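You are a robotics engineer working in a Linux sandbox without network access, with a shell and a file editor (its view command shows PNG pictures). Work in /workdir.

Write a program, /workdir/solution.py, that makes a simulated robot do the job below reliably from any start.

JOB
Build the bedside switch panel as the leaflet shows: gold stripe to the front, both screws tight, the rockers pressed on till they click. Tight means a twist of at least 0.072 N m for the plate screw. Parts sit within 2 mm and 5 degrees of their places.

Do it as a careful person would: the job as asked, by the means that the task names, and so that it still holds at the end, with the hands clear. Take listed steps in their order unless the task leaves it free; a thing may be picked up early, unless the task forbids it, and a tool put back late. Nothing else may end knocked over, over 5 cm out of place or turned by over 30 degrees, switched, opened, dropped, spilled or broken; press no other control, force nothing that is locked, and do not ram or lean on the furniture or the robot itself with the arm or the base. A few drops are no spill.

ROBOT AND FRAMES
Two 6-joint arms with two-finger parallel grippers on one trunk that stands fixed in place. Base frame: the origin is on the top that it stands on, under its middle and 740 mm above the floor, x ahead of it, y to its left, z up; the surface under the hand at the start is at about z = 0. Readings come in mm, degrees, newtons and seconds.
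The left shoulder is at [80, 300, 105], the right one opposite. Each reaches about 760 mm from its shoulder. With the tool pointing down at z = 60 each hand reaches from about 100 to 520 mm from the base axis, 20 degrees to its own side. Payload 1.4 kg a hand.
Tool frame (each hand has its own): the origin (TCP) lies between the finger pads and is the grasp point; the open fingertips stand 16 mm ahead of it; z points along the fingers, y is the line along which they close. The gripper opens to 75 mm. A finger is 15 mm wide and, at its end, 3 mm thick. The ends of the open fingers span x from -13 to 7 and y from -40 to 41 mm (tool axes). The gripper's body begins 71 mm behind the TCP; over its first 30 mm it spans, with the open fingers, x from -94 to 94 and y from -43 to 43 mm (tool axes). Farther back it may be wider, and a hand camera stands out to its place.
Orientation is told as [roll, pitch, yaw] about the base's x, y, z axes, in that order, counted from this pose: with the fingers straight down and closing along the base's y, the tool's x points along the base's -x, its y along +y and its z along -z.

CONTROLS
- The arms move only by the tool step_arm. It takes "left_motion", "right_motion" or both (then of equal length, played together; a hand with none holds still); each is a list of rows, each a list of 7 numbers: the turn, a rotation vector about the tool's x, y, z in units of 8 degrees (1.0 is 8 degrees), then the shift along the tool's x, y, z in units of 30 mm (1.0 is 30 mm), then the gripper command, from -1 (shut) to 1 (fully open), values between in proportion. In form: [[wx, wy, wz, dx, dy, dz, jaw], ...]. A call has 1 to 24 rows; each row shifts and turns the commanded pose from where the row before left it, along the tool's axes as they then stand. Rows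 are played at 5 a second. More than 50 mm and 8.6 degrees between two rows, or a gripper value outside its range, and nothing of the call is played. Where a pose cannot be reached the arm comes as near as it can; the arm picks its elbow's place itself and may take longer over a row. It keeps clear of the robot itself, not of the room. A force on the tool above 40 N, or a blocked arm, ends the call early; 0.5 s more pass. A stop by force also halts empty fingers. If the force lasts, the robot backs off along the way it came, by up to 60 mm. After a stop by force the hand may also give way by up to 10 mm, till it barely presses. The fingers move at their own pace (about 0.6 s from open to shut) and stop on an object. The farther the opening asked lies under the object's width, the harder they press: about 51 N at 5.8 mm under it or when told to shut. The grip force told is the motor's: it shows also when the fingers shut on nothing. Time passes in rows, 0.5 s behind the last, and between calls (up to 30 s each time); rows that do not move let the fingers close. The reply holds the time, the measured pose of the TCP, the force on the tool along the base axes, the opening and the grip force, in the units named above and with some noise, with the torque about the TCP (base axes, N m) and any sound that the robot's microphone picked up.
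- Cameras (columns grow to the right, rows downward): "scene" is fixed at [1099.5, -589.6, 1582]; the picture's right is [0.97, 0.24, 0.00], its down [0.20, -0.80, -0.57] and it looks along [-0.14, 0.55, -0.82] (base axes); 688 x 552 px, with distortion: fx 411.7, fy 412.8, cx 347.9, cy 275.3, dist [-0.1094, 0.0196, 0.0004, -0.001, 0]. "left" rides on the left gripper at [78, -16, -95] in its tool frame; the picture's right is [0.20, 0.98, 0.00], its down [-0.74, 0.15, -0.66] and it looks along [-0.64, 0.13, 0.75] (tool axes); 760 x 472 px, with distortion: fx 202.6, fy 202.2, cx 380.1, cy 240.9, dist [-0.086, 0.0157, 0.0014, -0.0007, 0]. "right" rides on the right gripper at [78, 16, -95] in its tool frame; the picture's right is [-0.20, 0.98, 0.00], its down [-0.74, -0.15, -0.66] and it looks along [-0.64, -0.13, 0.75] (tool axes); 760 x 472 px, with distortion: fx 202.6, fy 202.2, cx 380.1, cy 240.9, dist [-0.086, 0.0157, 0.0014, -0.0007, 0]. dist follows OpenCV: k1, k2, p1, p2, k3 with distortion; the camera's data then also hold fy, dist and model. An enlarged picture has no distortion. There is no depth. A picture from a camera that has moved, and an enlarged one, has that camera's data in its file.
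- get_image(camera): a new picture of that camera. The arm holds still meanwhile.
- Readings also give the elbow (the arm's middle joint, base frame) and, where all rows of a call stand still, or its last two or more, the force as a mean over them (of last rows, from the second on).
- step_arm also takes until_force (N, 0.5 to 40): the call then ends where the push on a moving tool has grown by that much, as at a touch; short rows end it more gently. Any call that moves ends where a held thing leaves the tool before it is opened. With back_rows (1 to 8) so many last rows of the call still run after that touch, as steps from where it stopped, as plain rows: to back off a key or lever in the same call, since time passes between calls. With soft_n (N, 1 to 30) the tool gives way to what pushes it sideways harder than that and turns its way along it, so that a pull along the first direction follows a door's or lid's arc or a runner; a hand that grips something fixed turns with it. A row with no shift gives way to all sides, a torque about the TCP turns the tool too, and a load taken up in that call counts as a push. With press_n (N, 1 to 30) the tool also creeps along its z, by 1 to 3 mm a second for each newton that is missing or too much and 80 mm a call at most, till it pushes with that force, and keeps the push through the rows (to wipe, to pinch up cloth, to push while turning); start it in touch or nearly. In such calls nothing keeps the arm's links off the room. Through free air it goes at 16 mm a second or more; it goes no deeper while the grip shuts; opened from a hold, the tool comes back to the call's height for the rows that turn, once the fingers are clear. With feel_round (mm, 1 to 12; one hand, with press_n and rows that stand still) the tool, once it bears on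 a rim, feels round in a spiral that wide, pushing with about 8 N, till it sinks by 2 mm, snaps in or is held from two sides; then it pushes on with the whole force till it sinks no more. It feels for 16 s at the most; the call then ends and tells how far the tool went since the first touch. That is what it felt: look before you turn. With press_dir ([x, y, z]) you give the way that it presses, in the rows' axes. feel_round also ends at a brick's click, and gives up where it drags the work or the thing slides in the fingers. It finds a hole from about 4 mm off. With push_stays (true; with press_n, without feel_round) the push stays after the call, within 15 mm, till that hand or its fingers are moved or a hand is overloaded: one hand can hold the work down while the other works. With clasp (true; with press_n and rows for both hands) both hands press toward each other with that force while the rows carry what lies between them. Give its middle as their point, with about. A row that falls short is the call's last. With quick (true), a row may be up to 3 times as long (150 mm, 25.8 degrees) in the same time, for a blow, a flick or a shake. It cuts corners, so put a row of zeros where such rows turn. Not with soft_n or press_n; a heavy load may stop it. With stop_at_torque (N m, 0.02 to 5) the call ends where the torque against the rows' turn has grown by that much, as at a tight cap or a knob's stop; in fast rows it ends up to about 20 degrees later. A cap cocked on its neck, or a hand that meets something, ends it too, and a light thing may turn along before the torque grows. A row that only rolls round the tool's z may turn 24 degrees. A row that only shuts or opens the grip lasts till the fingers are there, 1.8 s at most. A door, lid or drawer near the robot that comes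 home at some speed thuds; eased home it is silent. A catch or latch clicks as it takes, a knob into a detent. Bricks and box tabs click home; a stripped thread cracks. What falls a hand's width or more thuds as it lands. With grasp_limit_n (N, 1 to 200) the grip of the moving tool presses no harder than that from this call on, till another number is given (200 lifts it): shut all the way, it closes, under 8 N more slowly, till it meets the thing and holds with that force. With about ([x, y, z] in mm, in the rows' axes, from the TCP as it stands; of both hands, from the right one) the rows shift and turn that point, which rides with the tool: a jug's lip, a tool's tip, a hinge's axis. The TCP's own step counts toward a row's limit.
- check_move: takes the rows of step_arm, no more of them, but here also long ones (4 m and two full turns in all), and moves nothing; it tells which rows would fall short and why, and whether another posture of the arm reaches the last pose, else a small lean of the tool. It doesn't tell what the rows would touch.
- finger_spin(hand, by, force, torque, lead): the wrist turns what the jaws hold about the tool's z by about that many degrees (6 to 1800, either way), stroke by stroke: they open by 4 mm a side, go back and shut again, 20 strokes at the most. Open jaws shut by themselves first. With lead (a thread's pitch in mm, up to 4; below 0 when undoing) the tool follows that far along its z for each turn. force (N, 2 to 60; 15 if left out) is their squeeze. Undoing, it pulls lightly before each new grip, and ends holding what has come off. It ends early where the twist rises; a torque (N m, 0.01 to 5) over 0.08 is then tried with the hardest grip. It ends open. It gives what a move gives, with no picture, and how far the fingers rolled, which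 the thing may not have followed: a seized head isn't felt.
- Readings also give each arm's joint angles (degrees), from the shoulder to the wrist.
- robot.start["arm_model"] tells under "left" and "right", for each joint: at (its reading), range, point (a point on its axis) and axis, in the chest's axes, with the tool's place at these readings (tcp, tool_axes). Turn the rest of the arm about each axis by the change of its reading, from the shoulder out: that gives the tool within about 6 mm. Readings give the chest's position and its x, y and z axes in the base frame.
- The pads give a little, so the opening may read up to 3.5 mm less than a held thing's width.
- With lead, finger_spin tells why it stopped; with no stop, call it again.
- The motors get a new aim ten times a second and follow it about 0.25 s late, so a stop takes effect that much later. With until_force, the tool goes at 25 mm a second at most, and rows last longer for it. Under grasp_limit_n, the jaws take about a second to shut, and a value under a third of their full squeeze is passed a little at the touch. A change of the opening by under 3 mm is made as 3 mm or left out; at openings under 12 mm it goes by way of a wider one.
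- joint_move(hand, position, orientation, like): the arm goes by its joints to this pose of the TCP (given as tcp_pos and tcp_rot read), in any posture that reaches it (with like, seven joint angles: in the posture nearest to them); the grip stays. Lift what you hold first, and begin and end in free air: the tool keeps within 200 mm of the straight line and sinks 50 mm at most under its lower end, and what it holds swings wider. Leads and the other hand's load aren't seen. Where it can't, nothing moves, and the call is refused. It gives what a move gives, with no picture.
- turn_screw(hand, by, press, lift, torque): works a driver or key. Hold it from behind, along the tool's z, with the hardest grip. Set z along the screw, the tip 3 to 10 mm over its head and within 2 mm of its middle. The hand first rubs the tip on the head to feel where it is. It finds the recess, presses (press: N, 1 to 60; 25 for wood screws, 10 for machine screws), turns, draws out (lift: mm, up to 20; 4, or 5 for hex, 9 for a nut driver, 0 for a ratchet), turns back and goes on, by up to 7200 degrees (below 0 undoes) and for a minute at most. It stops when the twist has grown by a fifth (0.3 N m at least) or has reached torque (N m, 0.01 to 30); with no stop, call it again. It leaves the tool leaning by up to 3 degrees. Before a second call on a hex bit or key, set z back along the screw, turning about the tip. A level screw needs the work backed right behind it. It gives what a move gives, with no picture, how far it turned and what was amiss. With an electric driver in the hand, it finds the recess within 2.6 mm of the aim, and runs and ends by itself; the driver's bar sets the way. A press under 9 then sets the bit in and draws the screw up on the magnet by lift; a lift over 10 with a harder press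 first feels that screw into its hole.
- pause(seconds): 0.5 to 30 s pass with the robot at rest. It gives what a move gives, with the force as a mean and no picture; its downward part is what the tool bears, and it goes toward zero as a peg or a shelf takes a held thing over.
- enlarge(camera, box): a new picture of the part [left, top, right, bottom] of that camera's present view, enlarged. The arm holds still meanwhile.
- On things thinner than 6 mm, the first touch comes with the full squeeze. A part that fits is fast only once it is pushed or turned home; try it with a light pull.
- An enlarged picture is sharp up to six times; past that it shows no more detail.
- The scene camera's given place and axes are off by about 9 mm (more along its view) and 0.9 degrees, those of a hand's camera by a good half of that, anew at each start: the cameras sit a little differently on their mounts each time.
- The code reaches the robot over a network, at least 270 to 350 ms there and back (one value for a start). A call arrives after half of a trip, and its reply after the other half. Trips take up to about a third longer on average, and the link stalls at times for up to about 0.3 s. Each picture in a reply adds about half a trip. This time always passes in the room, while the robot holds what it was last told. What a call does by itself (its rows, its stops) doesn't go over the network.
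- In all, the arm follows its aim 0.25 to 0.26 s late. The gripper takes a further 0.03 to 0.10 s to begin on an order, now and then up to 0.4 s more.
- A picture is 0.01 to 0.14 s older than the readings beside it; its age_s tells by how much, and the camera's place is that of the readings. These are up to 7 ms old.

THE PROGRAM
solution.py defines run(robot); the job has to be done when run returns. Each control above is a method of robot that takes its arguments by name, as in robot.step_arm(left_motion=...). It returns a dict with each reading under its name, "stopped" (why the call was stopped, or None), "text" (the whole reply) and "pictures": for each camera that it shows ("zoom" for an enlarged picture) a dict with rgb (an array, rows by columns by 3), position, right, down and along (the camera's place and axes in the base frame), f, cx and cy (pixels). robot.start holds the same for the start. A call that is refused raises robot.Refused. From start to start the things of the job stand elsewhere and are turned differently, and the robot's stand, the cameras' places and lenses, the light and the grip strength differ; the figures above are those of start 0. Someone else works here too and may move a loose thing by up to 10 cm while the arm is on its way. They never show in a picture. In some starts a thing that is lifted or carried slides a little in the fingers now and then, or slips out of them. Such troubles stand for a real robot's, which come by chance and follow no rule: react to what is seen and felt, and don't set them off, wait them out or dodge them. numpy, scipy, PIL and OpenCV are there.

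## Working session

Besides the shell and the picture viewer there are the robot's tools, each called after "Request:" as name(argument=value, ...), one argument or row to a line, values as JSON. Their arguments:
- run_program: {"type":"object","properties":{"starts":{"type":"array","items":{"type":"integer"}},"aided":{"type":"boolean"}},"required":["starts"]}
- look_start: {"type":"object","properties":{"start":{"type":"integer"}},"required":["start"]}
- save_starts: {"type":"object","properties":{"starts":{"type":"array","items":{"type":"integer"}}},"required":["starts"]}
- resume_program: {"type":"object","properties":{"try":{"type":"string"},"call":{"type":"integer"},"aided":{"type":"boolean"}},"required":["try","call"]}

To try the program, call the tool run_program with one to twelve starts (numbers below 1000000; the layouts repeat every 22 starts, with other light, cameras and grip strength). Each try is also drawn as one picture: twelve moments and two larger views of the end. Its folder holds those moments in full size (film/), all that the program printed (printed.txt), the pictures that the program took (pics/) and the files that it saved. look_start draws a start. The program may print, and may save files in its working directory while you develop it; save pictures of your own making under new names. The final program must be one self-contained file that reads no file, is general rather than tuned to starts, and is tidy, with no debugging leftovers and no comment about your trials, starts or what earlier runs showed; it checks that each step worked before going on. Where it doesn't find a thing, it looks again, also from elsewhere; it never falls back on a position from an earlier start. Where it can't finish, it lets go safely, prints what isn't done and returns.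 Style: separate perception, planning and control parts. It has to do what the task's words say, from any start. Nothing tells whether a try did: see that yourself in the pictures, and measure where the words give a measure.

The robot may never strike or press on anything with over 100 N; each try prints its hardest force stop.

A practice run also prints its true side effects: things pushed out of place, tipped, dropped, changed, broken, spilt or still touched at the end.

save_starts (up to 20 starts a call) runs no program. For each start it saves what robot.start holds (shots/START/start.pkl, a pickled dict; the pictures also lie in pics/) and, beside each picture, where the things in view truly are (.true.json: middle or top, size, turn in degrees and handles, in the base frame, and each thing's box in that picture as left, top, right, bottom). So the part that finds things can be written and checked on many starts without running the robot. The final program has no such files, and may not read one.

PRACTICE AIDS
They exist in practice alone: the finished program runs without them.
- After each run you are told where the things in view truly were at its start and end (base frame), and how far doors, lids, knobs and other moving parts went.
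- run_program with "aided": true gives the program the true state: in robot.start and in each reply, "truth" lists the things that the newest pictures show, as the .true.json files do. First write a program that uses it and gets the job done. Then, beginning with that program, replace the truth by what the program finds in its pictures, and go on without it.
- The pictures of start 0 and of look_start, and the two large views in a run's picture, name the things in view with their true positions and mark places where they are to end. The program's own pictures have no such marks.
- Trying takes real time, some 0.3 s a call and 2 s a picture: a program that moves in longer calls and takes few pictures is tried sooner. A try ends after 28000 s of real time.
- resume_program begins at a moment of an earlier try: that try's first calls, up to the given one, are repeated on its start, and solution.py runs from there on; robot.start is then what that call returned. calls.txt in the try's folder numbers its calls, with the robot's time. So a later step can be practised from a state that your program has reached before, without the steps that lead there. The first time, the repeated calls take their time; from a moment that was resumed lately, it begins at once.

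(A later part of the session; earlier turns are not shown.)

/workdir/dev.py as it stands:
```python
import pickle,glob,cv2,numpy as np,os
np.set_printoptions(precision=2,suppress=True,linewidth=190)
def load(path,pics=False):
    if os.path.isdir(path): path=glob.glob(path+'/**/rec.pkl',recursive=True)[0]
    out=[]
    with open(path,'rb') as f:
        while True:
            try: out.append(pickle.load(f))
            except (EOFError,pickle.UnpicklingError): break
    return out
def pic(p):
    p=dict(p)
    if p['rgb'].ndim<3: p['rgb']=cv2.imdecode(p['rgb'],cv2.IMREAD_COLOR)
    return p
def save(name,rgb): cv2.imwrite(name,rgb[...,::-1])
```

View /workdir/tmp/m1.png

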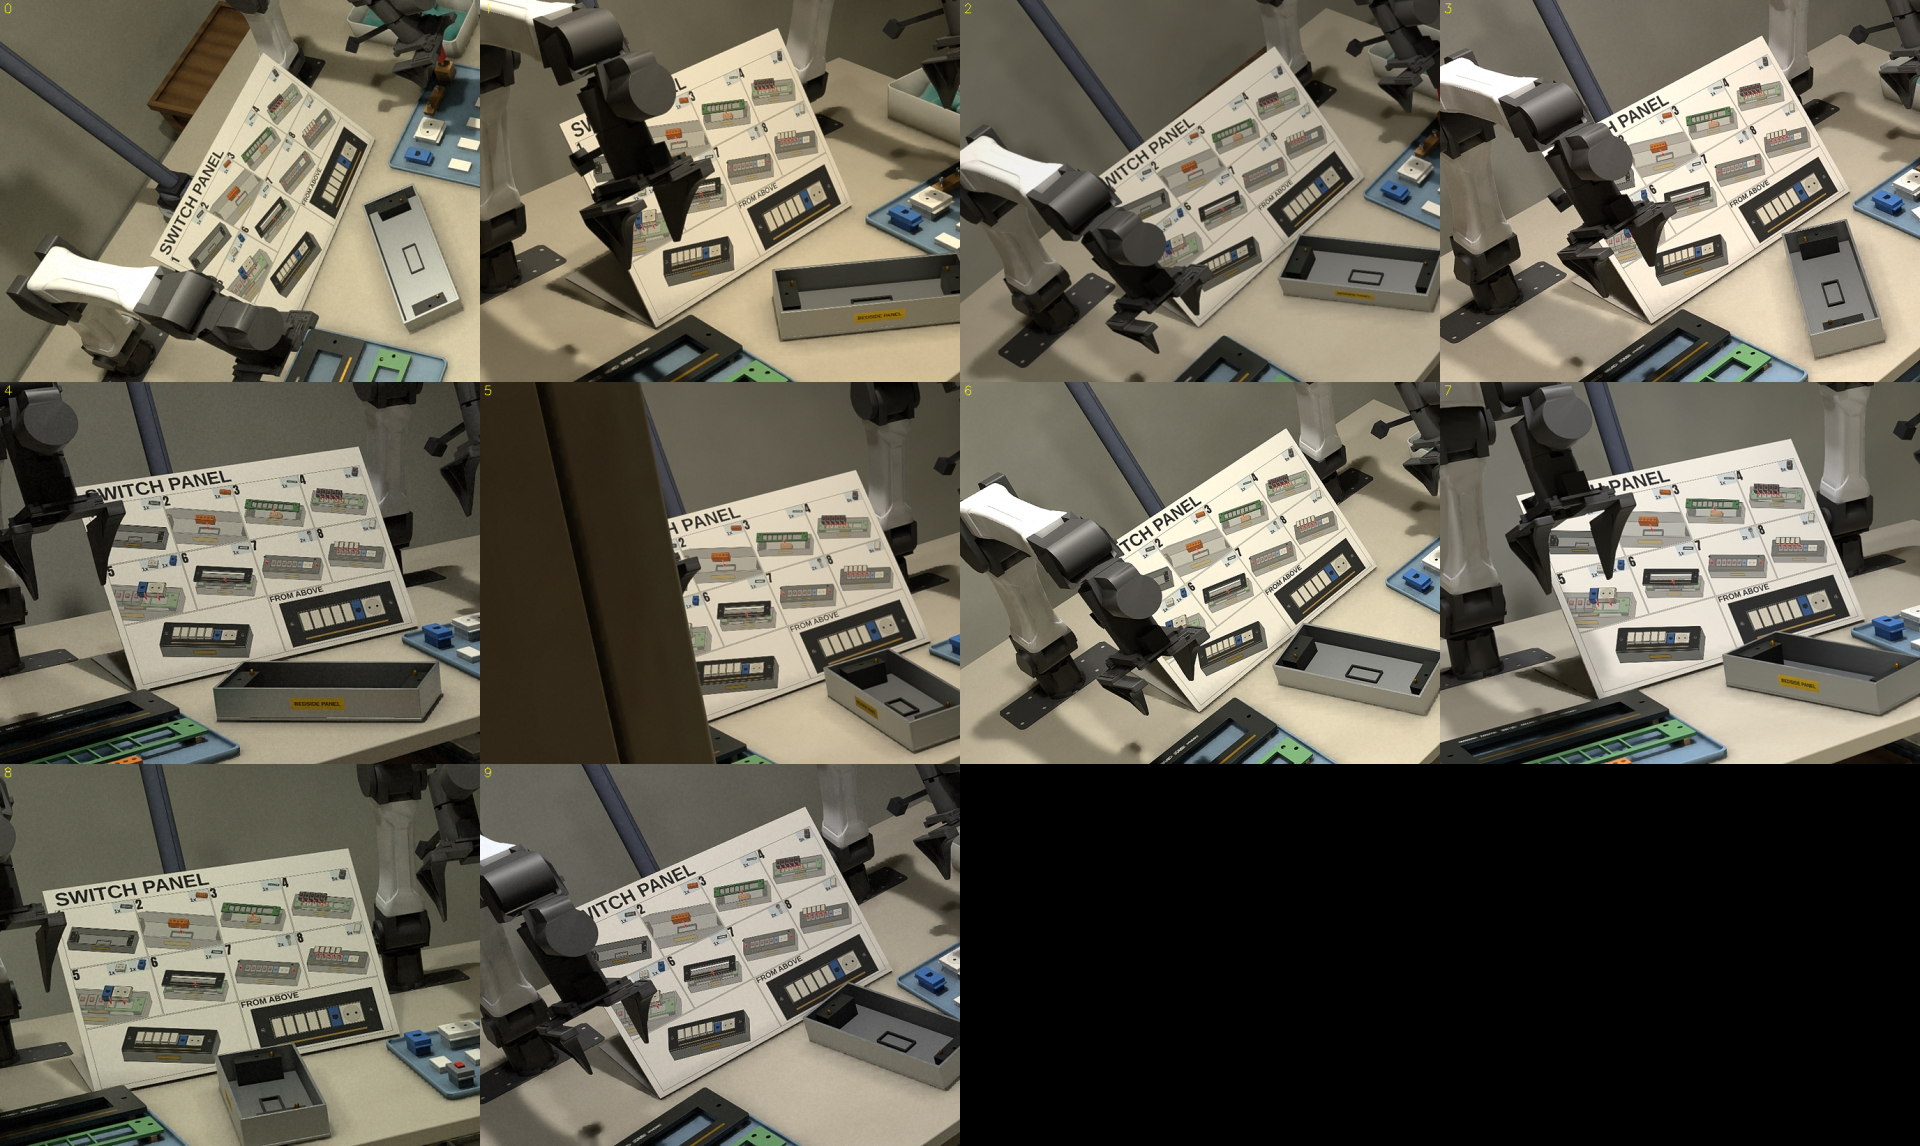

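```bash
cd /workdir && cat tmp/e1.py; ./py - <<'E'
from dev import *
L=load('runs/005_start1')
for x in L:
    r=x[3]
    if x[1].startswith('note'): print('   ',x[1],{k:np.round(v,2) if not isinstance(v,str) else v for k,v in x[2].items()} )
    elif 'right_joint angles' in r: print(x[0],r['time_s'],r['right_tcp_pos'],r['right_tcp_rot'],np.delete(r['right_joint angles'],2),r['right_wrist_force'])
E
```

```text
def run(robot):
    robot=Rec(robot)
    r=robot.joint_move(hand='right',position=[400,-300,110],orientation=[0,0,0])
    def mv(v,n=1,**kw):
        row=[v[3]/8/n,v[4]/8/n,v[5]/8/n,v[0]/30/n,v[1]/30/n,v[2]/30/n,1]
        return robot.step_arm(right_motion=[row]*n,**kw)
    for k in range(3): mv(np.zeros(6))
    robot.pause(seconds=3)
    for ax in range(6):
        for sg in [1]*10+[-1]*16+[1]*6:
            v=np.zeros(6);v[ax]=sg*(0.7 if ax<3 else 0.4)
            mv(v)
    for ax in range(3):
        for d in (20,-20,-20,20,5,-5,-5,5):
            v=np.zeros(6);v[ax]=d
            mv(v,4)
            robot.pause(seconds=1)
0 0.0 [398.3, -293.0, 122.2] [0.8, 0.8, -0.4] [ 0.6 25.6 73.8 81.4 89.2  1.1] [0.9, -0.1, 0.3]
1 1.1 [397.6, -294.3, 112.6] [0.7, 1.1, -0.3] [ 0.5 25.6 76.2 79.3 89.3  0.9] [2.3, -0.2, 1.1]
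2 2.1 [399.7, -294.4, 112.0] [0.7, 0.5, -0.3] [ 0.5 25.6 76.2 78.8 89.3  0.8] [2.4, -0.1, 1.9]
3 3.1 [399.6, -294.4, 112.0] [0.7, 0.6, -0.3] [ 0.5 25.6 76.2 78.8 89.3  0.8] [2.0, 0.2, 1.0]
4 4.2 [399.6, -294.5, 111.9] [0.7, 0.6, -0.3] [ 0.5 25.6 76.2 78.8 89.3  0.8] [2.9, 0.2, 0.2]
5 8.0 [399.4, -294.8, 111.7] [0.7, 0.6, -0.4] [ 0.4 25.5 76.3 78.8 89.3  0.8] [1.7, 0.2, 0.8]
6 9.0 [399.3, -294.9, 111.7] [0.7, 0.6, -0.4] [ 0.4 25.5 76.3 78.8 89.3  0.8] [2.0, -0.7, 1.2]
7 10.0 [399.3, -295.0, 111.7] [0.7, 0.6, -0.3] [ 0.4 25.5 76.4 78.7 89.3  0.7] [3.3, 1.1, 1.0]
8 11.3 [399.1, -295.1, 111.5] [0.7, 0.7, -0.3] [ 0.4 25.5 76.5 78.7 89.3  0.7] [2.7, 1.1, 1.9]
9 12.4 [397.9, -295.3, 110.0] [0.7, 0.9, -0.3] [ 0.4 25.5 76.9 78.6 89.3  0.7] [2.6, 0.8, 2.0]
10 13.4 [396.1, -295.4, 108.2] [0.7, 1.3, -0.3] [ 0.4 25.4 77.4 78.4 89.3  0.7] [4.2, 0.3, 2.0]
11 14.5 [396.3, -295.4, 108.1] [0.7, 1.3, -0.3] [ 0.4 25.4 77.5 78.4 89.3  0.7] [3.3, 0.8, 0.5]
12 15.7 [395.1, -295.7, 106.5] [0.7, 1.5, -0.3] [ 0.3 25.4 77.9 78.2 89.3  0.7] [4.0, 1.5, 1.5]
13 16.7 [395.1, -295.8, 106.5] [0.7, 1.5, -0.4] [ 0.3 25.4 77.9 78.2 89.3  0.7] [2.9, 0.4, 1.7]
14 17.8 [394.2, -295.6, 105.5] [0.7, 1.7, -0.4] [ 0.3 25.4 78.2 78.2 89.3  0.7] [4.7, -0.8, 1.2]
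15 18.9 [392.8, -295.9, 104.9] [0.6, 1.8, -0.4] [ 0.3 25.1 78.8 77.9 89.3  0.7] [4.8, 0.2, 1.3]
16 19.9 [392.8, -296.0, 104.9] [0.6, 1.8, -0.4] [ 0.3 25.1 78.8 77.9 89.3  0.7] [2.7, 0.7, 0.8]
17 21.0 [392.8, -296.0, 105.0] [0.6, 1.8, -0.4] [ 0.3 25.1 78.7 77.9 89.3  0.7] [1.9, 0.5, -0.1]
18 22.1 [392.8, -296.1, 105.0] [0.6, 1.8, -0.4] [ 0.3 25.1 78.7 77.9 89.3  0.7] [2.6, 0.1, 0.5]
19 23.2 [392.8, -296.1, 105.1] [0.6, 1.8, -0.4] [ 0.3 25.1 78.7 77.9 89.3  0.7] [1.5, 0.1, -1.0]
20 24.2 [392.9, -296.2, 105.1] [0.6, 1.8, -0.4] [ 0.3 25.1 78.7 78.  89.3  0.7] [-1.3, 1.1, 0.1]
21 25.2 [393.0, -296.2, 105.2] [0.6, 1.8, -0.4] [ 0.3 25.1 78.7 78.  89.3  0.7] [0.0, 0.2, 0.0]
22 26.3 [393.1, -296.3, 105.3] [0.6, 1.8, -0.4] [ 0.2 25.2 78.6 78.  89.3  0.6] [-0.9, 0.2, -0.5]
23 27.3 [393.2, -296.3, 105.4] [0.6, 1.8, -0.4] [ 0.2 25.2 78.6 78.  89.3  0.6] [-1.9, 0.1, -1.5]
24 28.4 [393.5, -296.2, 105.2] [0.6, 1.7, -0.4] [ 0.2 25.2 78.5 78.  89.3  0.6] [-1.9, -0.1, -0.7]
25 29.5 [395.1, -296.3, 106.8] [0.6, 1.3, -0.4] [ 0.2 25.2 78.1 78.  89.4  0.6] [-1.8, 0.3, -1.6]
26 30.5 [396.2, -296.3, 107.9] [0.6, 1.1, -0.4] [ 0.2 25.2 77.8 78.1 89.4  0.6] [-2.9, 0.3, -1.6]
27 31.6 [397.0, -296.3, 108.4] [0.6, 0.9, -0.4] [ 0.2 25.2 77.6 78.1 89.4  0.6] [-2.5, 0.9, -1.5]
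28 32.6 [397.1, -296.3, 108.4] [0.6, 0.9, -0.4] [ 0.2 25.2 77.6 78.  89.4  0.6] [-2.6, -0.5, -1.1]
29 33.7 [397.3, -296.3, 108.5] [0.6, 0.9, -0.4] [ 0.2 25.2 77.6 78.  89.4  0.6] [-2.5, 0.0, -1.6]
30 34.7 [399.1, -296.2, 109.9] [0.6, 0.4, -0.4] [ 0.2 25.3 77.1 78.1 89.4  0.6] [-4.2, -0.1, -2.0]
31 35.8 [401.0, -296.3, 111.7] [0.6, 0.0, -0.4] [ 0.2 25.3 76.6 78.1 89.4  0.6] [-4.7, 0.0, -1.6]
32 36.8 [401.1, -296.3, 111.7] [0.6, 0.0, -0.4] [ 0.2 25.3 76.6 78.1 89.4  0.6] [-3.4, 0.3, -2.2]
33 37.9 [401.1, -296.4, 111.7] [0.6, 0.0, -0.4] [ 0.2 25.3 76.6 78.1 89.4  0.6] [-2.3, -0.4, -1.0]
34 38.9 [401.2, -296.5, 111.8] [0.6, -0.1, -0.4] [ 0.2 25.3 76.6 78.1 89.4  0.6] [-1.8, 1.1, -1.6]
35 40.0 [401.2, -296.5, 111.7] [0.6, -0.1, -0.4] [ 0.2 25.3 76.6 78.  89.4  0.6] [-0.4, -0.3, -0.3]
36 41.0 [401.2, -296.6, 111.7] [0.6, -0.1, -0.4] [ 0.2 25.3 76.6 78.  89.4  0.6] [-0.9, 0.0, -1.2]
37 42.1 [401.1, -296.6, 111.7] [0.6, -0.1, -0.4] [ 0.2 25.3 76.6 78.  89.4  0.6] [0.0, -0.3, -0.2]
38 43.1 [401.1, -296.5, 111.7] [0.6, -0.1, -0.4] [ 0.2 25.2 76.7 78.  89.4  0.6] [0.2, 0.3, 0.7]
39 44.2 [401.1, -296.2, 111.7] [0.6, -0.1, -0.4] [ 0.2 25.2 76.6 78.  89.4  0.6] [-0.3, 0.5, 0.7]
40 45.3 [401.1, -296.0, 111.6] [0.6, -0.1, -0.3] [ 0.3 25.2 76.7 78.  89.4  0.6] [0.9, -0.3, 0.4]
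41 46.4 [401.1, -295.8, 111.5] [0.6, -0.1, -0.3] [ 0.3 25.2 76.7 78.  89.4  0.6] [0.9, 0.1, 1.3]
42 47.5 [401.1, -295.4, 111.5] [0.6, -0.1, -0.2] [ 0.4 25.2 76.7 78.  89.4  0.6] [0.4, -0.8, 0.1]
43 48.5 [401.0, -295.2, 111.6] [0.6, -0.1, -0.2] [ 0.4 25.2 76.7 78.  89.4  0.6] [-0.5, 0.5, 0.1]
44 49.5 [400.9, -295.0, 111.5] [0.6, -0.1, -0.2] [ 0.5 25.2 76.7 78.  89.4  0.6] [0.3, -0.3, 1.1]
45 50.5 [400.9, -295.0, 111.5] [0.6, 0.0, -0.2] [ 0.5 25.2 76.7 78.  89.4  0.6] [0.6, -0.9, 1.1]
46 51.8 [400.9, -294.9, 111.5] [0.6, 0.0, -0.2] [ 0.5 25.2 76.7 78.  89.4  0.6] [0.8, -0.6, 0.2]
47 52.8 [400.8, -294.8, 111.4] [0.6, 0.0, -0.1] [ 0.5 25.2 76.7 78.  89.4  0.7] [1.3, -0.3, 0.8]
48 53.9 [400.8, -294.7, 111.4] [0.6, 0.0, -0.1] [ 0.5 25.2 76.7 78.  89.4  0.7] [0.1, 0.1, 0.6]
49 54.9 [400.7, -294.7, 111.4] [0.6, 0.0, -0.1] [ 0.5 25.2 76.7 78.  89.4  0.6] [1.3, 0.4, 1.3]
50 56.0 [400.7, -294.8, 111.4] [0.6, 0.0, -0.1] [ 0.5 25.2 76.7 78.  89.4  0.6] [1.0, -0.1, 0.1]
51 57.0 [400.7, -295.3, 111.3] [0.6, 0.0, -0.2] [ 0.4 25.2 76.8 78.  89.4  0.6] [0.6, -0.7, -0.6]
52 58.0 [400.7, -295.3, 111.3] [0.6, 0.0, -0.2] [ 0.4 25.2 76.8 78.  89.4  0.6] [1.8, -0.2, 0.9]
53 59.1 [400.6, -295.5, 111.3] [0.6, 0.0, -0.2] [ 0.4 25.2 76.8 78.  89.4  0.6] [0.5, 0.9, 1.2]
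54 60.1 [400.7, -296.1, 111.2] [0.6, 0.0, -0.3] [ 0.3 25.2 76.8 78.  89.4  0.6] [0.1, 0.0, 0.3]
55 61.2 [400.6, -296.5, 111.2] [0.6, 0.0, -0.4] [ 0.2 25.2 76.8 78.  89.4  0.6] [0.3, -0.3, -0.4]
56 62.3 [400.6, -296.5, 111.2] [0.6, 0.0, -0.4] [ 0.2 25.2 76.8 78.  89.4  0.6] [1.0, 0.3, 0.7]
57 63.3 [400.6, -296.6, 111.2] [0.6, 0.0, -0.4] [ 0.2 25.2 76.8 78.  89.4  0.6] [0.1, -0.1, -0.1]
58 64.4 [400.6, -296.7, 111.3] [0.6, 0.0, -0.4] [ 0.2 25.2 76.8 78.  89.4  0.6] [-0.2, 0.9, 1.0]
59 65.5 [400.5, -296.9, 111.3] [0.6, 0.0, -0.4] [ 0.2 25.2 76.8 78.  89.4  0.5] [1.6, 0.3, -0.2]
60 66.5 [400.5, -297.2, 111.3] [0.6, 0.0, -0.3] [ 0.2 25.2 76.8 78.  89.4  0.4] [-0.1, -0.3, 0.9]
61 67.6 [400.6, -297.1, 111.0] [0.6, 0.1, -0.2] [ 0.1 25.2 76.8 78.  89.4  0.4] [0.5, 1.0, 0.0]
62 68.6 [400.5, -298.3, 110.9] [0.6, 0.0, -0.3] [ 0.  25.2 76.8 78.  89.4  0.2] [0.4, 0.8, 1.1]
63 69.7 [400.4, -299.3, 110.8] [0.6, 0.1, -0.3] [-0.2 25.2 76.8 78.  89.4  0.1] [0.6, 1.2, 1.1]
64 70.7 [400.5, -299.4, 110.8] [0.6, 0.1, -0.2] [-0.2 25.2 76.8 78.  89.4  0. ] [0.2, 1.1, 0.8]
65 71.8 [400.4, -299.4, 110.8] [0.6, 0.1, -0.2] [-0.2 25.2 76.8 78.  89.4  0.1] [0.2, 0.8, -0.2]
66 72.8 [400.4, -299.4, 110.8] [0.6, 0.1, -0.2] [-0.2 25.2 76.8 78.  89.4  0.1] [0.5, -0.3, 0.7]
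67 73.9 [400.4, -299.1, 110.7] [0.6, 0.1, -0.2] [-0.1 25.2 76.9 78.  89.4  0.1] [0.3, -0.4, -0.2]
68 75.0 [400.5, -298.6, 110.8] [0.6, 0.1, -0.1] [-0.1 25.2 76.8 78.  89.4  0.1] [0.5, 0.0, -0.1]
69 76.0 [400.5, -298.6, 110.8] [0.6, 0.1, -0.1] [-0.1 25.2 76.9 78.  89.4  0.1] [0.6, -0.2, -0.3]
70 77.1 [400.4, -298.0, 110.9] [0.6, 0.1, 0.0] [ 0.  25.2 76.9 78.  89.4  0.1] [1.0, 0.3, 1.5]
71 78.2 [400.4, -298.4, 110.9] [0.6, 0.1, -0.1] [ 0.  25.2 76.9 78.  89.4  0.1] [1.5, -0.9, 2.1]
72 79.2 [400.4, -298.3, 110.8] [0.6, 0.1, -0.1] [ 0.  25.2 76.9 78.  89.4  0.1] [1.7, 0.5, 0.8]
73 80.4 [400.3, -298.3, 110.8] [0.6, 0.1, -0.1] [ 0.  25.2 76.9 77.9 89.4  0.1] [1.2, -1.2, 1.1]
74 81.4 [399.9, -298.7, 110.2] [0.5, 0.2, -0.1] [-0.1 25.2 77.1 77.9 89.5  0.1] [2.6, 0.3, 1.1]
75 82.5 [399.2, -298.9, 108.7] [0.5, 0.4, -0.1] [-0.1 25.2 77.4 77.7 89.5  0.1] [2.3, 1.5, 1.5]
76 83.5 [399.4, -298.6, 108.5] [0.5, 0.3, -0.1] [ 0.  25.2 77.5 77.6 89.5  0.1] [1.6, -0.2, 1.5]
77 84.6 [399.1, -299.2, 107.6] [0.5, 0.3, -0.2] [-0.1 25.2 77.7 77.4 89.5  0.1] [2.7, 0.0, 0.5]
78 85.6 [399.2, -298.8, 107.5] [0.5, 0.3, -0.1] [-0.1 25.2 77.7 77.4 89.5  0.1] [2.8, -0.2, 1.1]
79 86.7 [399.1, -298.6, 106.6] [0.5, 0.3, -0.1] [ 0.  25.2 78.  77.2 89.5  0.1] [2.4, 0.6, 1.3]
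80 87.7 [399.0, -298.6, 106.5] [0.5, 0.3, -0.1] [ 0.  25.2 78.  77.1 89.5  0.1] [2.2, -0.1, 1.9]
81 88.8 [399.0, -298.9, 106.5] [0.5, 0.3, -0.1] [-0.1 25.2 78.  77.2 89.5  0.1] [2.0, -0.3, 0.5]
82 89.8 [399.0, -298.7, 106.5] [0.5, 0.4, -0.1] [ 0.  25.2 78.  77.2 89.5  0.1] [-0.3, 0.2, 1.4]
83 90.9 [399.0, -298.6, 106.5] [0.5, 0.4, -0.1] [ 0.  25.2 78.  77.2 89.5  0.1] [0.0, 0.5, -0.3]
84 91.9 [399.0, -298.6, 106.5] [0.5, 0.4, -0.1] [ 0.  25.2 78.  77.2 89.5  0.1] [-0.9, 0.0, -0.9]
85 93.1 [398.9, -298.5, 106.6] [0.5, 0.4, -0.1] [ 0.  25.2 77.9 77.2 89.5  0.1] [-0.6, -0.2, -0.5]
86 94.1 [399.0, -298.5, 106.6] [0.5, 0.4, -0.1] [ 0.  25.2 77.9 77.2 89.5  0.1] [-0.3, 0.5, -0.5]
87 95.2 [399.0, -298.5, 106.7] [0.5, 0.4, -0.1] [ 0.  25.2 77.9 77.2 89.5  0.1] [-1.8, 0.9, -0.4]
88 96.3 [398.9, -298.5, 106.8] [0.5, 0.4, -0.1] [ 0.  25.2 77.9 77.3 89.5  0.1] [-1.9, -0.3, -1.2]
89 97.4 [399.0, -298.2, 106.8] [0.5, 0.4, 0.0] [ 0.  25.2 77.9 77.3 89.5  0.1] [-2.0, 0.7, -1.4]
90 98.5 [399.0, -298.4, 107.0] [0.5, 0.4, 0.0] [ 0.  25.2 77.8 77.3 89.5  0.1] [-2.6, 1.0, -2.2]
91 99.5 [398.5, -298.3, 107.3] [0.5, 0.5, -0.1] [ 0.  25.3 77.8 77.5 89.5  0.1] [-2.7, -0.4, -1.3]
92 100.7 [398.5, -298.3, 107.5] [0.5, 0.5, -0.1] [ 0.  25.2 77.8 77.5 89.5  0.1] [-2.8, 0.2, -2.0]
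93 101.7 [398.0, -298.3, 107.9] [0.5, 0.6, -0.1] [ 0.  25.2 77.6 77.7 89.5  0.1] [-2.6, 0.4, -2.2]
94 102.8 [399.4, -298.6, 109.7] [0.5, 0.3, -0.1] [ 0.  25.3 77.1 77.9 89.5  0.1] [-2.8, -0.4, -1.5]
95 103.8 [398.8, -298.5, 110.4] [0.5, 0.4, -0.1] [ 0.  25.3 77.  78.2 89.5  0.1] [-3.1, 0.5, -1.4]
96 104.8 [398.8, -298.5, 110.5] [0.5, 0.4, -0.1] [ 0.  25.3 77.  78.2 89.5  0.1] [-1.6, -0.4, -2.1]
97 105.9 [399.0, -298.5, 110.6] [0.5, 0.4, -0.1] [ 0.  25.3 77.  78.1 89.5  0. ] [-1.1, 0.2, -0.8]
98 107.0 [399.2, -298.5, 110.6] [0.5, 0.3, -0.1] [ 0.  25.3 77.  78.1 89.5  0. ] [-1.8, -0.2, -2.0]
99 108.0 [399.2, -298.5, 110.6] [0.5, 0.3, -0.1] [ 0.  25.3 77.  78.1 89.5  0. ] [-1.6, 0.6, -1.3]
100 109.1 [399.3, -298.9, 110.6] [0.5, 0.3, -0.1] [-0.1 25.2 77.  78.1 89.5  0. ] [0.0, 0.6, -0.1]
101 110.1 [399.3, -298.7, 110.6] [0.5, 0.3, -0.1] [ 0.  25.2 77.  78.  89.5  0. ] [0.4, 0.6, -0.3]
102 111.2 [399.6, -299.0, 110.6] [0.3, 0.3, 0.0] [ 0.1 25.2 77.  78.  89.7  0.1] [-0.4, -0.8, -0.5]
103 112.3 [399.5, -299.4, 110.5] [0.0, 0.3, 0.0] [ 0.1 25.2 77.  78.  90.   0.1] [1.2, -1.3, 0.8]
104 113.5 [399.4, -300.1, 110.2] [-0.3, 0.3, 0.1] [ 0.1 25.2 77.1 78.  90.3  0.1] [2.6, 0.2, 0.3]
105 114.5 [399.6, -300.8, 110.6] [-0.6, 0.3, 0.1] [ 0.1 25.2 77.  78.  90.6  0.1] [0.7, -1.0, 0.1]
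106 115.6 [399.6, -301.1, 110.6] [-0.9, 0.3, 0.2] [ 0.3 25.2 77.  78.  90.9  0.1] [0.7, -0.8, 0.2]
107 116.7 [399.3, -301.5, 110.5] [-1.4, 0.3, 0.3] [ 0.4 25.2 77.  78.  91.4  0.1] [1.4, -1.1, 0.2]
108 117.7 [399.3, -301.1, 110.4] [-1.7, 0.2, 0.2] [ 0.6 25.2 77.1 78.  91.7  0.4] [1.6, -0.4, 0.6]
109 118.8 [399.3, -301.6, 110.4] [-2.2, 0.2, 0.0] [ 0.7 25.2 77.1 78.  92.2  0.7] [0.3, 0.0, 0.6]
110 119.9 [399.3, -301.4, 110.4] [-2.6, 0.2, 0.1] [ 0.9 25.2 77.1 78.  92.6  0.8] [0.6, -1.1, 1.0]
111 120.9 [399.2, -301.0, 110.4] [-2.9, 0.2, 0.2] [ 1.1 25.2 77.1 78.  92.9  0.9] [1.6, -0.3, -0.2]
112 122.0 [399.2, -301.0, 110.4] [-2.9, 0.2, 0.3] [ 1.1 25.2 77.1 78.  92.9  0.9] [1.7, -0.3, 0.6]
113 123.0 [399.5, -301.0, 110.3] [-2.9, 0.2, 0.2] [ 1.1 25.2 77.1 78.  92.8  0.9] [1.5, 0.0, 0.1]
114 124.1 [399.4, -301.0, 110.4] [-2.8, 0.3, 0.3] [ 1.1 25.2 77.1 78.  92.8  0.9] [-0.8, -0.2, -0.9]
115 125.2 [399.5, -301.5, 110.4] [-2.7, 0.3, 0.1] [ 1.  25.2 77.1 78.  92.7  0.9] [0.8, 0.3, 1.0]
116 126.2 [399.4, -301.4, 110.4] [-2.7, 0.3, 0.1] [ 1.  25.2 77.1 78.  92.7  0.8] [-0.7, 0.0, 0.0]
117 127.3 [399.5, -301.4, 110.3] [-2.5, 0.3, 0.0] [ 0.9 25.2 77.1 78.  92.5  0.8] [0.7, 0.4, 0.3]
118 128.4 [399.4, -300.9, 110.3] [-2.2, 0.3, 0.0] [ 0.8 25.2 77.1 78.  92.2  0.8] [0.7, -0.1, 0.5]
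119 129.5 [399.4, -300.0, 110.4] [-1.8, 0.3, 0.0] [ 0.8 25.2 77.1 78.  91.8  0.8] [0.1, 0.5, 0.2]
120 130.6 [399.3, -299.4, 110.2] [-1.4, 0.3, -0.1] [ 0.7 25.2 77.1 78.  91.4  0.8] [1.2, 1.1, 0.5]
121 131.8 [399.2, -299.0, 110.2] [-1.1, 0.3, -0.2] [ 0.6 25.2 77.1 78.  91.1  0.8] [1.4, 0.1, -0.1]
122 133.1 [399.2, -298.7, 110.1] [-0.7, 0.3, -0.1] [ 0.5 25.2 77.2 78.  90.7  0.6] [0.9, 0.8, 0.7]
123 134.1 [399.2, -298.6, 110.1] [-0.3, 0.3, -0.3] [ 0.3 25.2 77.2 78.  90.3  0.6] [1.4, 0.9, 0.6]
124 135.1 [399.2, -298.6, 110.1] [0.2, 0.3, -0.2] [ 0.1 25.2 77.2 78.  89.8  0.3] [1.4, 1.5, -0.1]
125 136.2 [399.2, -299.0, 110.1] [0.4, 0.3, -0.4] [-0.1 25.2 77.2 78.  89.6  0.3] [0.7, 0.9, -0.7]
126 137.3 [399.2, -299.2, 110.1] [0.8, 0.3, -0.4] [-0.3 25.2 77.2 78.  89.2  0.1] [0.3, 0.3, 0.1]
127 138.4 [399.1, -298.8, 110.1] [1.2, 0.3, -0.2] [-0.3 25.2 77.2 78.  88.8 -0.1] [0.7, 0.6, 0.1]
128 139.4 [399.1, -299.4, 110.1] [1.4, 0.3, -0.4] [-0.5 25.2 77.2 78.  88.6 -0.1] [0.0, 0.4, -0.1]
129 140.5 [399.1, -299.4, 110.1] [1.4, 0.3, -0.4] [-0.5 25.2 77.2 78.  88.6 -0.2] [0.6, -0.3, 0.7]
130 141.5 [399.0, -299.0, 110.1] [1.3, 0.3, -0.3] [-0.4 25.2 77.2 78.  88.7 -0.2] [0.5, -0.5, 0.6]
131 142.6 [399.0, -299.0, 110.1] [1.2, 0.3, -0.2] [-0.4 25.2 77.2 78.  88.8 -0.2] [-0.2, -0.2, 0.7]
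132 143.7 [399.0, -298.9, 110.1] [1.0, 0.3, -0.1] [-0.3 25.2 77.2 78.  89.  -0.1] [-0.7, -0.9, -0.2]
133 144.7 [399.0, -299.6, 110.1] [0.7, 0.3, -0.2] [-0.3 25.2 77.2 78.  89.3 -0.1] [-0.2, -0.5, 0.0]
134 145.8 [399.0, -299.7, 110.1] [0.6, 0.4, -0.1] [-0.2 25.2 77.1 78.  89.4 -0.1] [-1.3, -1.0, -0.4]
135 146.8 [398.9, -299.7, 110.2] [0.6, 0.4, -0.1] [-0.2 25.3 77.1 78.1 89.4 -0.1] [-3.0, -1.2, -1.4]
136 147.9 [398.6, -299.7, 110.3] [0.6, 0.5, -0.1] [-0.2 25.3 77.  78.2 89.4 -0.1] [-2.8, 0.7, -2.4]
137 149.1 [398.0, -299.4, 110.5] [0.6, 0.7, -0.1] [-0.2 25.3 77.  78.4 89.4 -0.1] [-3.1, -1.0, -1.8]
138 150.1 [399.2, -299.5, 110.6] [0.6, 1.4, -0.1] [-0.2 26.2 75.7 79.4 89.4 -0.1] [-4.4, 0.1, -0.9]
139 151.1 [398.7, -299.5, 110.7] [0.6, 1.5, -0.1] [-0.2 26.3 75.7 79.5 89.4 -0.1] [-3.2, -0.2, -1.4]
140 152.2 [398.8, -299.5, 110.8] [0.6, 2.0, -0.1] [-0.2 26.8 74.9 80.3 89.4 -0.1] [-4.3, -0.2, -3.0]
141 153.3 [398.0, -299.4, 111.0] [0.6, 2.2, -0.1] [-0.2 26.9 74.9 80.5 89.4 -0.1] [-3.5, -0.8, -0.9]
142 154.3 [398.3, -299.5, 110.1] [0.6, 2.9, -0.1] [-0.2 27.6 74.1 81.2 89.4 -0.1] [-4.0, -1.2, -1.4]
143 155.4 [397.9, -299.3, 110.5] [0.6, 3.1, -0.1] [-0.2 27.6 74.1 81.4 89.4 -0.1] [-3.9, 0.0, -1.6]
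144 156.4 [398.0, -299.3, 110.5] [0.6, 3.0, -0.1] [-0.2 27.6 74.  81.4 89.4 -0.1] [-4.2, 0.1, -2.4]
145 157.4 [398.4, -299.3, 110.4] [0.6, 2.9, -0.1] [-0.2 27.6 74.1 81.2 89.4 -0.1] [-2.7, 0.0, -1.8]
146 158.5 [398.5, -299.2, 110.5] [0.6, 2.9, -0.1] [-0.2 27.6 74.1 81.2 89.4 -0.1] [-2.1, 0.2, -0.9]
147 159.5 [398.7, -299.6, 110.4] [0.6, 2.8, -0.2] [-0.3 27.6 74.1 81.1 89.4 -0.1] [0.5, 0.3, 0.2]
148 160.6 [398.8, -299.3, 110.4] [0.6, 2.7, -0.1] [-0.2 27.5 74.1 81.1 89.4 -0.1] [2.5, -0.7, 0.0]
149 161.6 [399.6, -299.6, 110.1] [0.6, 2.5, -0.1] [-0.2 27.5 74.2 80.7 89.4 -0.1] [3.2, -0.1, 1.0]
150 162.7 [399.2, -299.3, 106.5] [0.6, 2.5, -0.1] [-0.2 27.4 75.1 80.  89.4 -0.1] [3.2, -0.4, 1.1]
151 163.8 [399.9, -299.1, 106.3] [0.6, 2.3, -0.1] [-0.1 27.4 75.2 79.7 89.4 -0.1] [3.3, 0.1, 1.1]
152 164.8 [399.5, -299.4, 104.8] [0.6, 2.2, -0.1] [-0.2 27.2 75.7 79.3 89.4 -0.1] [4.8, -0.4, 1.3]
153 165.9 [399.6, -299.2, 105.0] [0.6, 1.7, -0.1] [-0.1 26.8 76.3 78.7 89.4 -0.1] [4.3, 0.2, 1.7]
154 166.9 [399.3, -299.4, 104.6] [0.6, 1.6, -0.1] [-0.2 26.6 76.7 78.4 89.4 -0.1] [3.6, 0.4, 1.8]
155 168.0 [400.4, -299.6, 105.9] [0.6, 0.8, -0.1] [-0.2 25.9 77.2 77.7 89.4 -0.1] [4.0, -0.3, 0.7]
156 169.2 [400.0, -299.1, 104.7] [0.6, 0.6, -0.1] [-0.2 25.7 77.8 77.2 89.4 -0.1] [3.9, -0.1, 0.7]
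157 170.2 [400.3, -299.4, 106.0] [0.5, 0.1, 0.0] [-0.1 25.2 78.  76.8 89.5 -0.1] [4.0, -0.9, 1.2]
158 171.3 [400.5, -299.3, 104.9] [0.6, 0.0, -0.1] [-0.1 25.1 78.4 76.4 89.4 -0.1] [4.2, 0.0, 1.6]
159 172.3 [399.7, -299.3, 106.0] [0.6, -0.8, -0.1] [-0.2 24.1 79.4 75.7 89.4 -0.1] [3.4, -0.1, 2.2]
160 173.4 [400.2, -299.8, 106.0] [0.6, -1.1, -0.1] [-0.2 24.1 79.5 75.4 89.4 -0.1] [2.1, 0.7, 1.9]
161 174.5 [400.2, -299.3, 106.0] [0.5, -1.0, 0.0] [-0.1 24.1 79.5 75.4 89.5 -0.1] [1.6, -1.2, -0.1]
162 175.5 [400.2, -299.3, 106.1] [0.6, -1.0, 0.0] [-0.1 24.1 79.4 75.5 89.4 -0.1] [1.0, -0.5, -1.1]
163 176.6 [399.9, -299.4, 106.2] [0.5, -0.9, 0.0] [-0.1 24.1 79.3 75.6 89.5 -0.1] [-1.2, 0.7, -1.5]
164 177.6 [398.3, -299.6, 106.9] [0.6, -0.5, -0.1] [-0.2 24.2 79.2 76.1 89.4 -0.1] [-3.2, 0.2, -1.6]
165 178.7 [399.6, -299.5, 109.5] [0.6, -0.7, -0.1] [-0.2 24.2 78.5 76.6 89.4 -0.1] [-3.8, -0.1, -2.2]
166 179.7 [398.7, -299.6, 109.7] [0.6, -0.5, -0.1] [-0.2 24.2 78.5 76.8 89.4 -0.1] [-3.1, 0.1, -1.2]
167 180.8 [398.8, -300.1, 109.8] [0.6, -0.5, -0.2] [-0.3 24.2 78.5 76.8 89.4 -0.1] [-2.7, -0.4, -1.5]
168 181.8 [398.4, -299.4, 110.5] [0.5, -0.4, -0.4] [-0.2 24.3 78.3 77.1 89.5  0.2] [-4.0, 0.3, -0.3]
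169 182.9 [398.4, -299.8, 110.6] [0.6, -0.4, -0.6] [-0.3 24.3 78.2 77.1 89.4  0.3] [-3.1, -0.2, -1.4]
170 183.9 [398.5, -299.7, 110.7] [0.6, -0.4, -1.2] [-0.3 24.3 78.2 77.1 89.4  0.8] [-3.9, 0.4, -2.8]
171 184.9 [398.6, -299.6, 110.7] [0.6, -0.4, -1.3] [-0.3 24.3 78.2 77.1 89.4  0.9] [-3.9, 0.3, -1.1]
172 186.0 [398.8, -299.7, 110.7] [0.6, -0.5, -1.7] [-0.4 24.3 78.2 77.1 89.4  1.4] [-2.1, 0.2, -0.3]
173 187.1 [398.9, -299.0, 110.8] [0.6, -0.5, -2.2] [-0.3 24.3 78.2 77.1 89.4  1.9] [-3.4, 0.2, -1.1]
174 188.1 [398.9, -299.2, 110.8] [0.6, -0.5, -2.4] [-0.4 24.3 78.2 77.1 89.4  2. ] [-2.5, -0.5, -1.1]
175 189.3 [398.8, -298.8, 110.9] [0.5, -0.4, -2.9] [-0.4 24.3 78.1 77.1 89.5  2.6] [-2.9, 0.7, -1.6]
176 190.3 [399.0, -298.7, 110.9] [0.6, -0.5, -3.0] [-0.4 24.3 78.1 77.1 89.5  2.6] [-3.1, 0.1, -0.8]
177 191.3 [399.1, -298.7, 110.9] [0.6, -0.5, -3.0] [-0.4 24.3 78.1 77.1 89.4  2.6] [-2.4, -0.6, -0.6]
178 192.4 [398.8, -298.0, 111.1] [0.5, -0.4, -2.8] [-0.3 24.3 78.  77.2 89.5  2.6] [-3.5, 0.8, -1.7]
179 193.4 [398.9, -298.3, 111.1] [0.6, -0.5, -2.8] [-0.3 24.3 78.1 77.1 89.5  2.5] [-2.5, -0.4, -0.2]
180 194.5 [399.0, -298.3, 111.1] [0.6, -0.5, -2.8] [-0.3 24.3 78.1 77.1 89.5  2.5] [-1.8, 0.1, 0.3]
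181 195.5 [398.9, -297.9, 111.2] [0.5, -0.5, -2.7] [-0.2 24.3 78.  77.2 89.5  2.5] [-3.5, -0.7, -1.2]
182 196.6 [399.1, -298.3, 111.2] [0.6, -0.5, -2.1] [-0.2 24.3 78.  77.1 89.5  1.8] [-1.4, -0.1, -1.6]
183 197.6 [399.1, -298.3, 111.2] [0.5, -0.5, -1.9] [-0.2 24.4 78.  77.1 89.5  1.7] [-2.5, -0.3, -1.6]
184 198.7 [399.2, -298.4, 111.2] [0.6, -0.6, -1.3] [-0.2 24.3 78.  77.1 89.5  1.1] [-1.5, -0.1, 0.2]
185 199.8 [399.2, -298.5, 111.2] [0.6, -0.6, -1.2] [-0.2 24.3 78.  77.1 89.5  1.1] [-0.8, -0.4, -1.1]
186 200.8 [399.2, -298.5, 111.2] [0.5, -0.6, -0.8] [-0.1 24.4 78.  77.1 89.5  0.7] [-1.9, -1.4, 0.0]
187 201.9 [399.2, -298.9, 111.2] [0.5, -0.6, -0.3] [-0.1 24.3 78.  77.1 89.5  0.1] [-1.5, -0.6, -1.5]
188 203.0 [399.4, -299.3, 111.3] [0.5, -0.6, 0.2] [-0.1 24.4 77.9 77.1 89.5 -0.3] [-1.8, -0.1, -0.3]
189 204.0 [399.5, -299.3, 111.3] [0.5, -0.6, 0.3] [-0.1 24.4 77.9 77.1 89.5 -0.4] [-1.0, 0.1, -1.6]
190 205.1 [399.6, -299.7, 111.3] [0.5, -0.6, 0.8] [-0.1 24.3 78.  77.1 89.5 -0.9] [-0.2, 0.7, 0.6]
191 206.2 [399.5, -299.7, 111.3] [0.5, -0.6, 1.0] [-0.1 24.4 77.9 77.1 89.5 -1.1] [-1.9, 1.1, -1.0]
192 207.4 [399.5, -299.6, 111.3] [0.5, -0.6, 1.0] [ 0.  24.4 77.9 77.1 89.5 -1.1] [-1.5, -0.3, -0.7]
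193 208.4 [399.6, -299.5, 111.3] [0.5, -0.6, 1.0] [ 0.  24.4 77.9 77.1 89.5 -1. ] [-2.0, -0.3, -0.3]
194 209.4 [399.6, -299.6, 111.3] [0.5, -0.6, 1.0] [ 0.  24.4 77.9 77.1 89.5 -1. ] [-2.6, 0.6, -0.9]
195 210.5 [399.7, -299.7, 111.3] [0.5, -0.6, 0.9] [-0.1 24.4 77.9 77.1 89.5 -1. ] [-1.5, -0.4, -0.7]
196 211.5 [399.6, -299.6, 111.4] [0.5, -0.6, 0.9] [-0.1 24.4 77.8 77.2 89.5 -0.9] [-3.4, 0.2, -1.6]
197 212.6 [399.9, -300.1, 111.2] [0.5, -0.6, 0.7] [-0.1 24.4 77.8 77.1 89.5 -0.8] [-1.9, 0.3, -0.8]
198 214.3 [378.8, -299.7, 107.2] [0.5, 1.3, 0.6] [-0.1 21.3 83.4 76.5 89.5 -0.7] [3.5, -0.3, 0.1]
199 216.1 [379.1, -299.7, 106.5] [0.5, 1.2, 0.6] [-0.1 21.3 83.6 76.3 89.5 -0.7] [4.0, -1.7, 0.9]
200 217.7 [396.6, -299.6, 110.1] [0.5, -0.6, 0.6] [-0.1 23.7 79.1 76.6 89.5 -0.7] [-3.8, -0.3, -1.8]
201 219.6 [397.2, -299.4, 110.5] [0.5, -0.7, 0.6] [-0.1 23.7 79.  76.6 89.5 -0.6] [-3.3, -0.3, -1.6]
202 221.3 [419.1, -299.8, 111.3] [0.5, -1.2, 0.5] [-0.1 28.6 71.5 78.7 89.5 -0.6] [-5.2, -0.2, -1.6]
203 223.1 [418.5, -299.7, 111.6] [0.5, -0.9, 0.5] [-0.1 28.7 71.5 78.9 89.5 -0.6] [-3.6, -0.2, -1.1]
204 224.8 [401.4, -299.5, 105.5] [0.5, 1.4, 0.6] [-0.1 26.8 76.  78.6 89.5 -0.6] [3.3, 0.3, 0.9]
205 226.6 [400.6, -299.6, 105.3] [0.5, 1.5, 0.5] [-0.1 26.8 76.2 78.5 89.5 -0.6] [3.6, -0.2, 1.4]
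206 228.2 [395.9, -299.8, 105.4] [0.5, 1.6, 0.5] [-0.1 25.6 77.8 78.2 89.5 -0.6] [4.7, 0.0, 1.4]
207 230.1 [395.7, -299.8, 105.2] [0.5, 1.6, 0.5] [-0.1 25.6 77.9 78.1 89.5 -0.6] [3.6, -0.4, 1.8]
208 231.8 [396.0, -299.9, 105.3] [0.5, 1.6, 0.5] [-0.1 25.7 77.8 78.2 89.5 -0.6] [0.5, 0.5, -1.1]
209 233.6 [396.1, -299.9, 105.4] [0.5, 1.6, 0.5] [-0.1 25.7 77.7 78.2 89.5 -0.6] [-0.7, 0.2, -0.7]
210 235.2 [399.4, -299.8, 108.4] [0.5, 0.8, 0.5] [-0.1 25.7 76.8 78.3 89.5 -0.6] [-2.6, 0.0, -1.3]
211 237.1 [399.6, -299.8, 108.6] [0.5, 0.8, 0.5] [-0.1 25.8 76.8 78.3 89.5 -0.6] [-3.1, 0.2, -1.7]
212 238.8 [399.5, -299.9, 108.6] [0.5, 0.7, 0.5] [-0.1 25.7 76.9 78.2 89.5 -0.6] [0.3, 0.7, 0.1]
213 240.6 [399.5, -299.9, 108.6] [0.5, 0.7, 0.5] [-0.1 25.7 76.9 78.2 89.5 -0.6] [1.6, -0.1, -0.4]
214 242.2 [398.9, -282.6, 108.7] [0.5, 0.7, 0.6] [ 2.4 25.6 76.9 78.2 89.5  1.8] [1.2, -0.8, 0.7]
215 244.2 [398.9, -282.3, 108.7] [0.5, 0.7, 0.4] [ 2.5 25.6 76.9 78.1 89.5  2. ] [0.7, 0.0, -0.1]
216 245.8 [399.4, -296.0, 108.8] [0.5, 0.7, -0.5] [ 0.3 25.6 76.9 78.1 89.5  0.8] [1.4, 0.5, 0.2]
217 247.7 [399.3, -296.3, 108.8] [0.4, 0.7, -0.4] [ 0.3 25.6 76.9 78.1 89.5  0.7] [1.8, 1.4, 0.7]
218 249.3 [399.0, -315.5, 108.7] [0.4, 0.7, -0.4] [-2.5 25.6 76.9 78.1 89.6 -2.1] [1.0, 0.5, 0.1]
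219 251.2 [399.2, -316.1, 108.7] [0.4, 0.7, -0.3] [-2.6 25.6 76.9 78.1 89.6 -2.3] [1.7, 0.6, 0.1]
220 252.8 [399.3, -302.1, 108.4] [0.5, 0.7, 0.6] [-0.4 25.6 77.  78.1 89.5 -1. ] [2.4, -1.0, 0.2]
221 254.7 [399.3, -301.9, 108.4] [0.5, 0.7, 0.4] [-0.4 25.6 77.  78.1 89.6 -0.8] [2.9, 0.0, 0.8]
222 256.3 [399.3, -297.8, 108.6] [0.5, 0.7, 0.4] [ 0.2 25.6 77.  78.1 89.5 -0.2] [2.2, -0.9, 0.3]
223 258.2 [399.2, -297.6, 108.6] [0.5, 0.7, 0.4] [ 0.2 25.6 77.1 78.1 89.5 -0.2] [2.5, -1.2, 1.0]
224 259.8 [399.2, -298.8, 108.6] [0.4, 0.7, 0.2] [ 0.  25.6 77.  78.1 89.6 -0.2] [0.7, -0.5, 0.3]
225 261.6 [399.3, -298.8, 108.6] [0.4, 0.7, 0.2] [ 0.  25.6 77.  78.1 89.6 -0.2] [0.5, 0.5, 0.0]
226 263.2 [399.1, -300.4, 108.4] [0.4, 0.7, 0.0] [-0.3 25.6 77.  78.1 89.6 -0.3] [1.2, 1.3, 0.3]
227 265.1 [399.1, -300.6, 108.5] [0.4, 0.7, 0.0] [-0.3 25.6 77.  78.1 89.6 -0.3] [1.1, 0.5, 0.0]
228 266.7 [399.1, -299.2, 108.6] [0.4, 0.7, 0.2] [ 0.  25.5 77.1 78.1 89.6 -0.2] [1.5, 0.1, 0.5]
229 268.5 [399.1, -299.2, 108.6] [0.4, 0.7, 0.2] [ 0.  25.5 77.1 78.1 89.6 -0.2] [1.1, 0.0, 0.7]
230 270.2 [399.3, -299.0, 92.5] [0.4, 0.6, 0.2] [ 0.  25.5 80.8 74.3 89.6 -0.2] [2.9, -0.1, 1.2]
231 272.0 [399.9, -299.0, 91.7] [0.4, 0.4, 0.2] [ 0.  25.5 81.  74.  89.6 -0.2] [3.0, 0.6, 1.5]
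232 273.7 [399.3, -299.6, 102.2] [0.4, 0.7, 0.1] [-0.1 25.5 78.6 76.6 89.6 -0.2] [-1.0, 0.1, -2.5]
233 275.5 [398.4, -299.4, 102.4] [0.4, 0.9, 0.1] [-0.1 25.5 78.5 76.8 89.6 -0.2] [-1.6, 0.9, -1.7]
234 277.2 [399.9, -298.9, 123.5] [0.4, 0.4, 0.2] [ 0.  25.6 73.5 81.3 89.6 -0.2] [-2.8, 0.2, -2.2]
235 279.1 [399.0, -299.2, 124.0] [0.4, 0.6, 0.2] [ 0.  25.6 73.5 81.5 89.6 -0.2] [-1.8, -1.2, -2.2]
236 280.8 [397.7, -299.5, 110.2] [0.4, 1.0, 0.1] [-0.1 25.5 76.8 78.7 89.6 -0.2] [1.9, 0.3, 1.6]
237 282.6 [398.7, -299.5, 109.9] [0.4, 0.7, 0.1] [-0.1 25.5 76.8 78.4 89.6 -0.2] [2.1, -0.3, 1.0]
238 284.3 [399.7, -299.2, 106.1] [0.4, 0.5, 0.1] [-0.1 25.5 77.7 77.3 89.6 -0.2] [2.5, -0.9, 1.2]
239 286.1 [399.9, -299.2, 106.0] [0.4, 0.4, 0.1] [-0.1 25.5 77.7 77.2 89.6 -0.2] [2.2, -0.1, 1.6]
240 287.8 [399.7, -299.4, 106.1] [0.4, 0.5, 0.1] [-0.1 25.5 77.7 77.3 89.6 -0.2] [0.2, -0.9, 0.0]
241 289.6 [399.7, -299.6, 106.1] [0.4, 0.5, 0.1] [-0.1 25.5 77.7 77.3 89.6 -0.2] [0.5, 0.1, 0.4]
242 291.2 [398.3, -299.2, 106.8] [0.4, 0.9, 0.2] [ 0.  25.5 77.6 77.8 89.6 -0.2] [-2.3, 0.2, -1.4]
243 293.1 [398.4, -299.6, 107.4] [0.4, 0.8, 0.1] [-0.1 25.5 77.5 77.9 89.6 -0.2] [-1.7, -0.4, -1.6]
244 294.7 [398.9, -299.8, 107.3] [0.4, 0.7, 0.1] [-0.1 25.4 77.5 77.7 89.6 -0.2] [0.8, 0.0, -0.4]
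245 296.6 [398.9, -299.8, 107.5] [0.4, 0.7, 0.1] [-0.1 25.4 77.5 77.7 89.6 -0.2] [-0.5, 0.6, 0.2]
```

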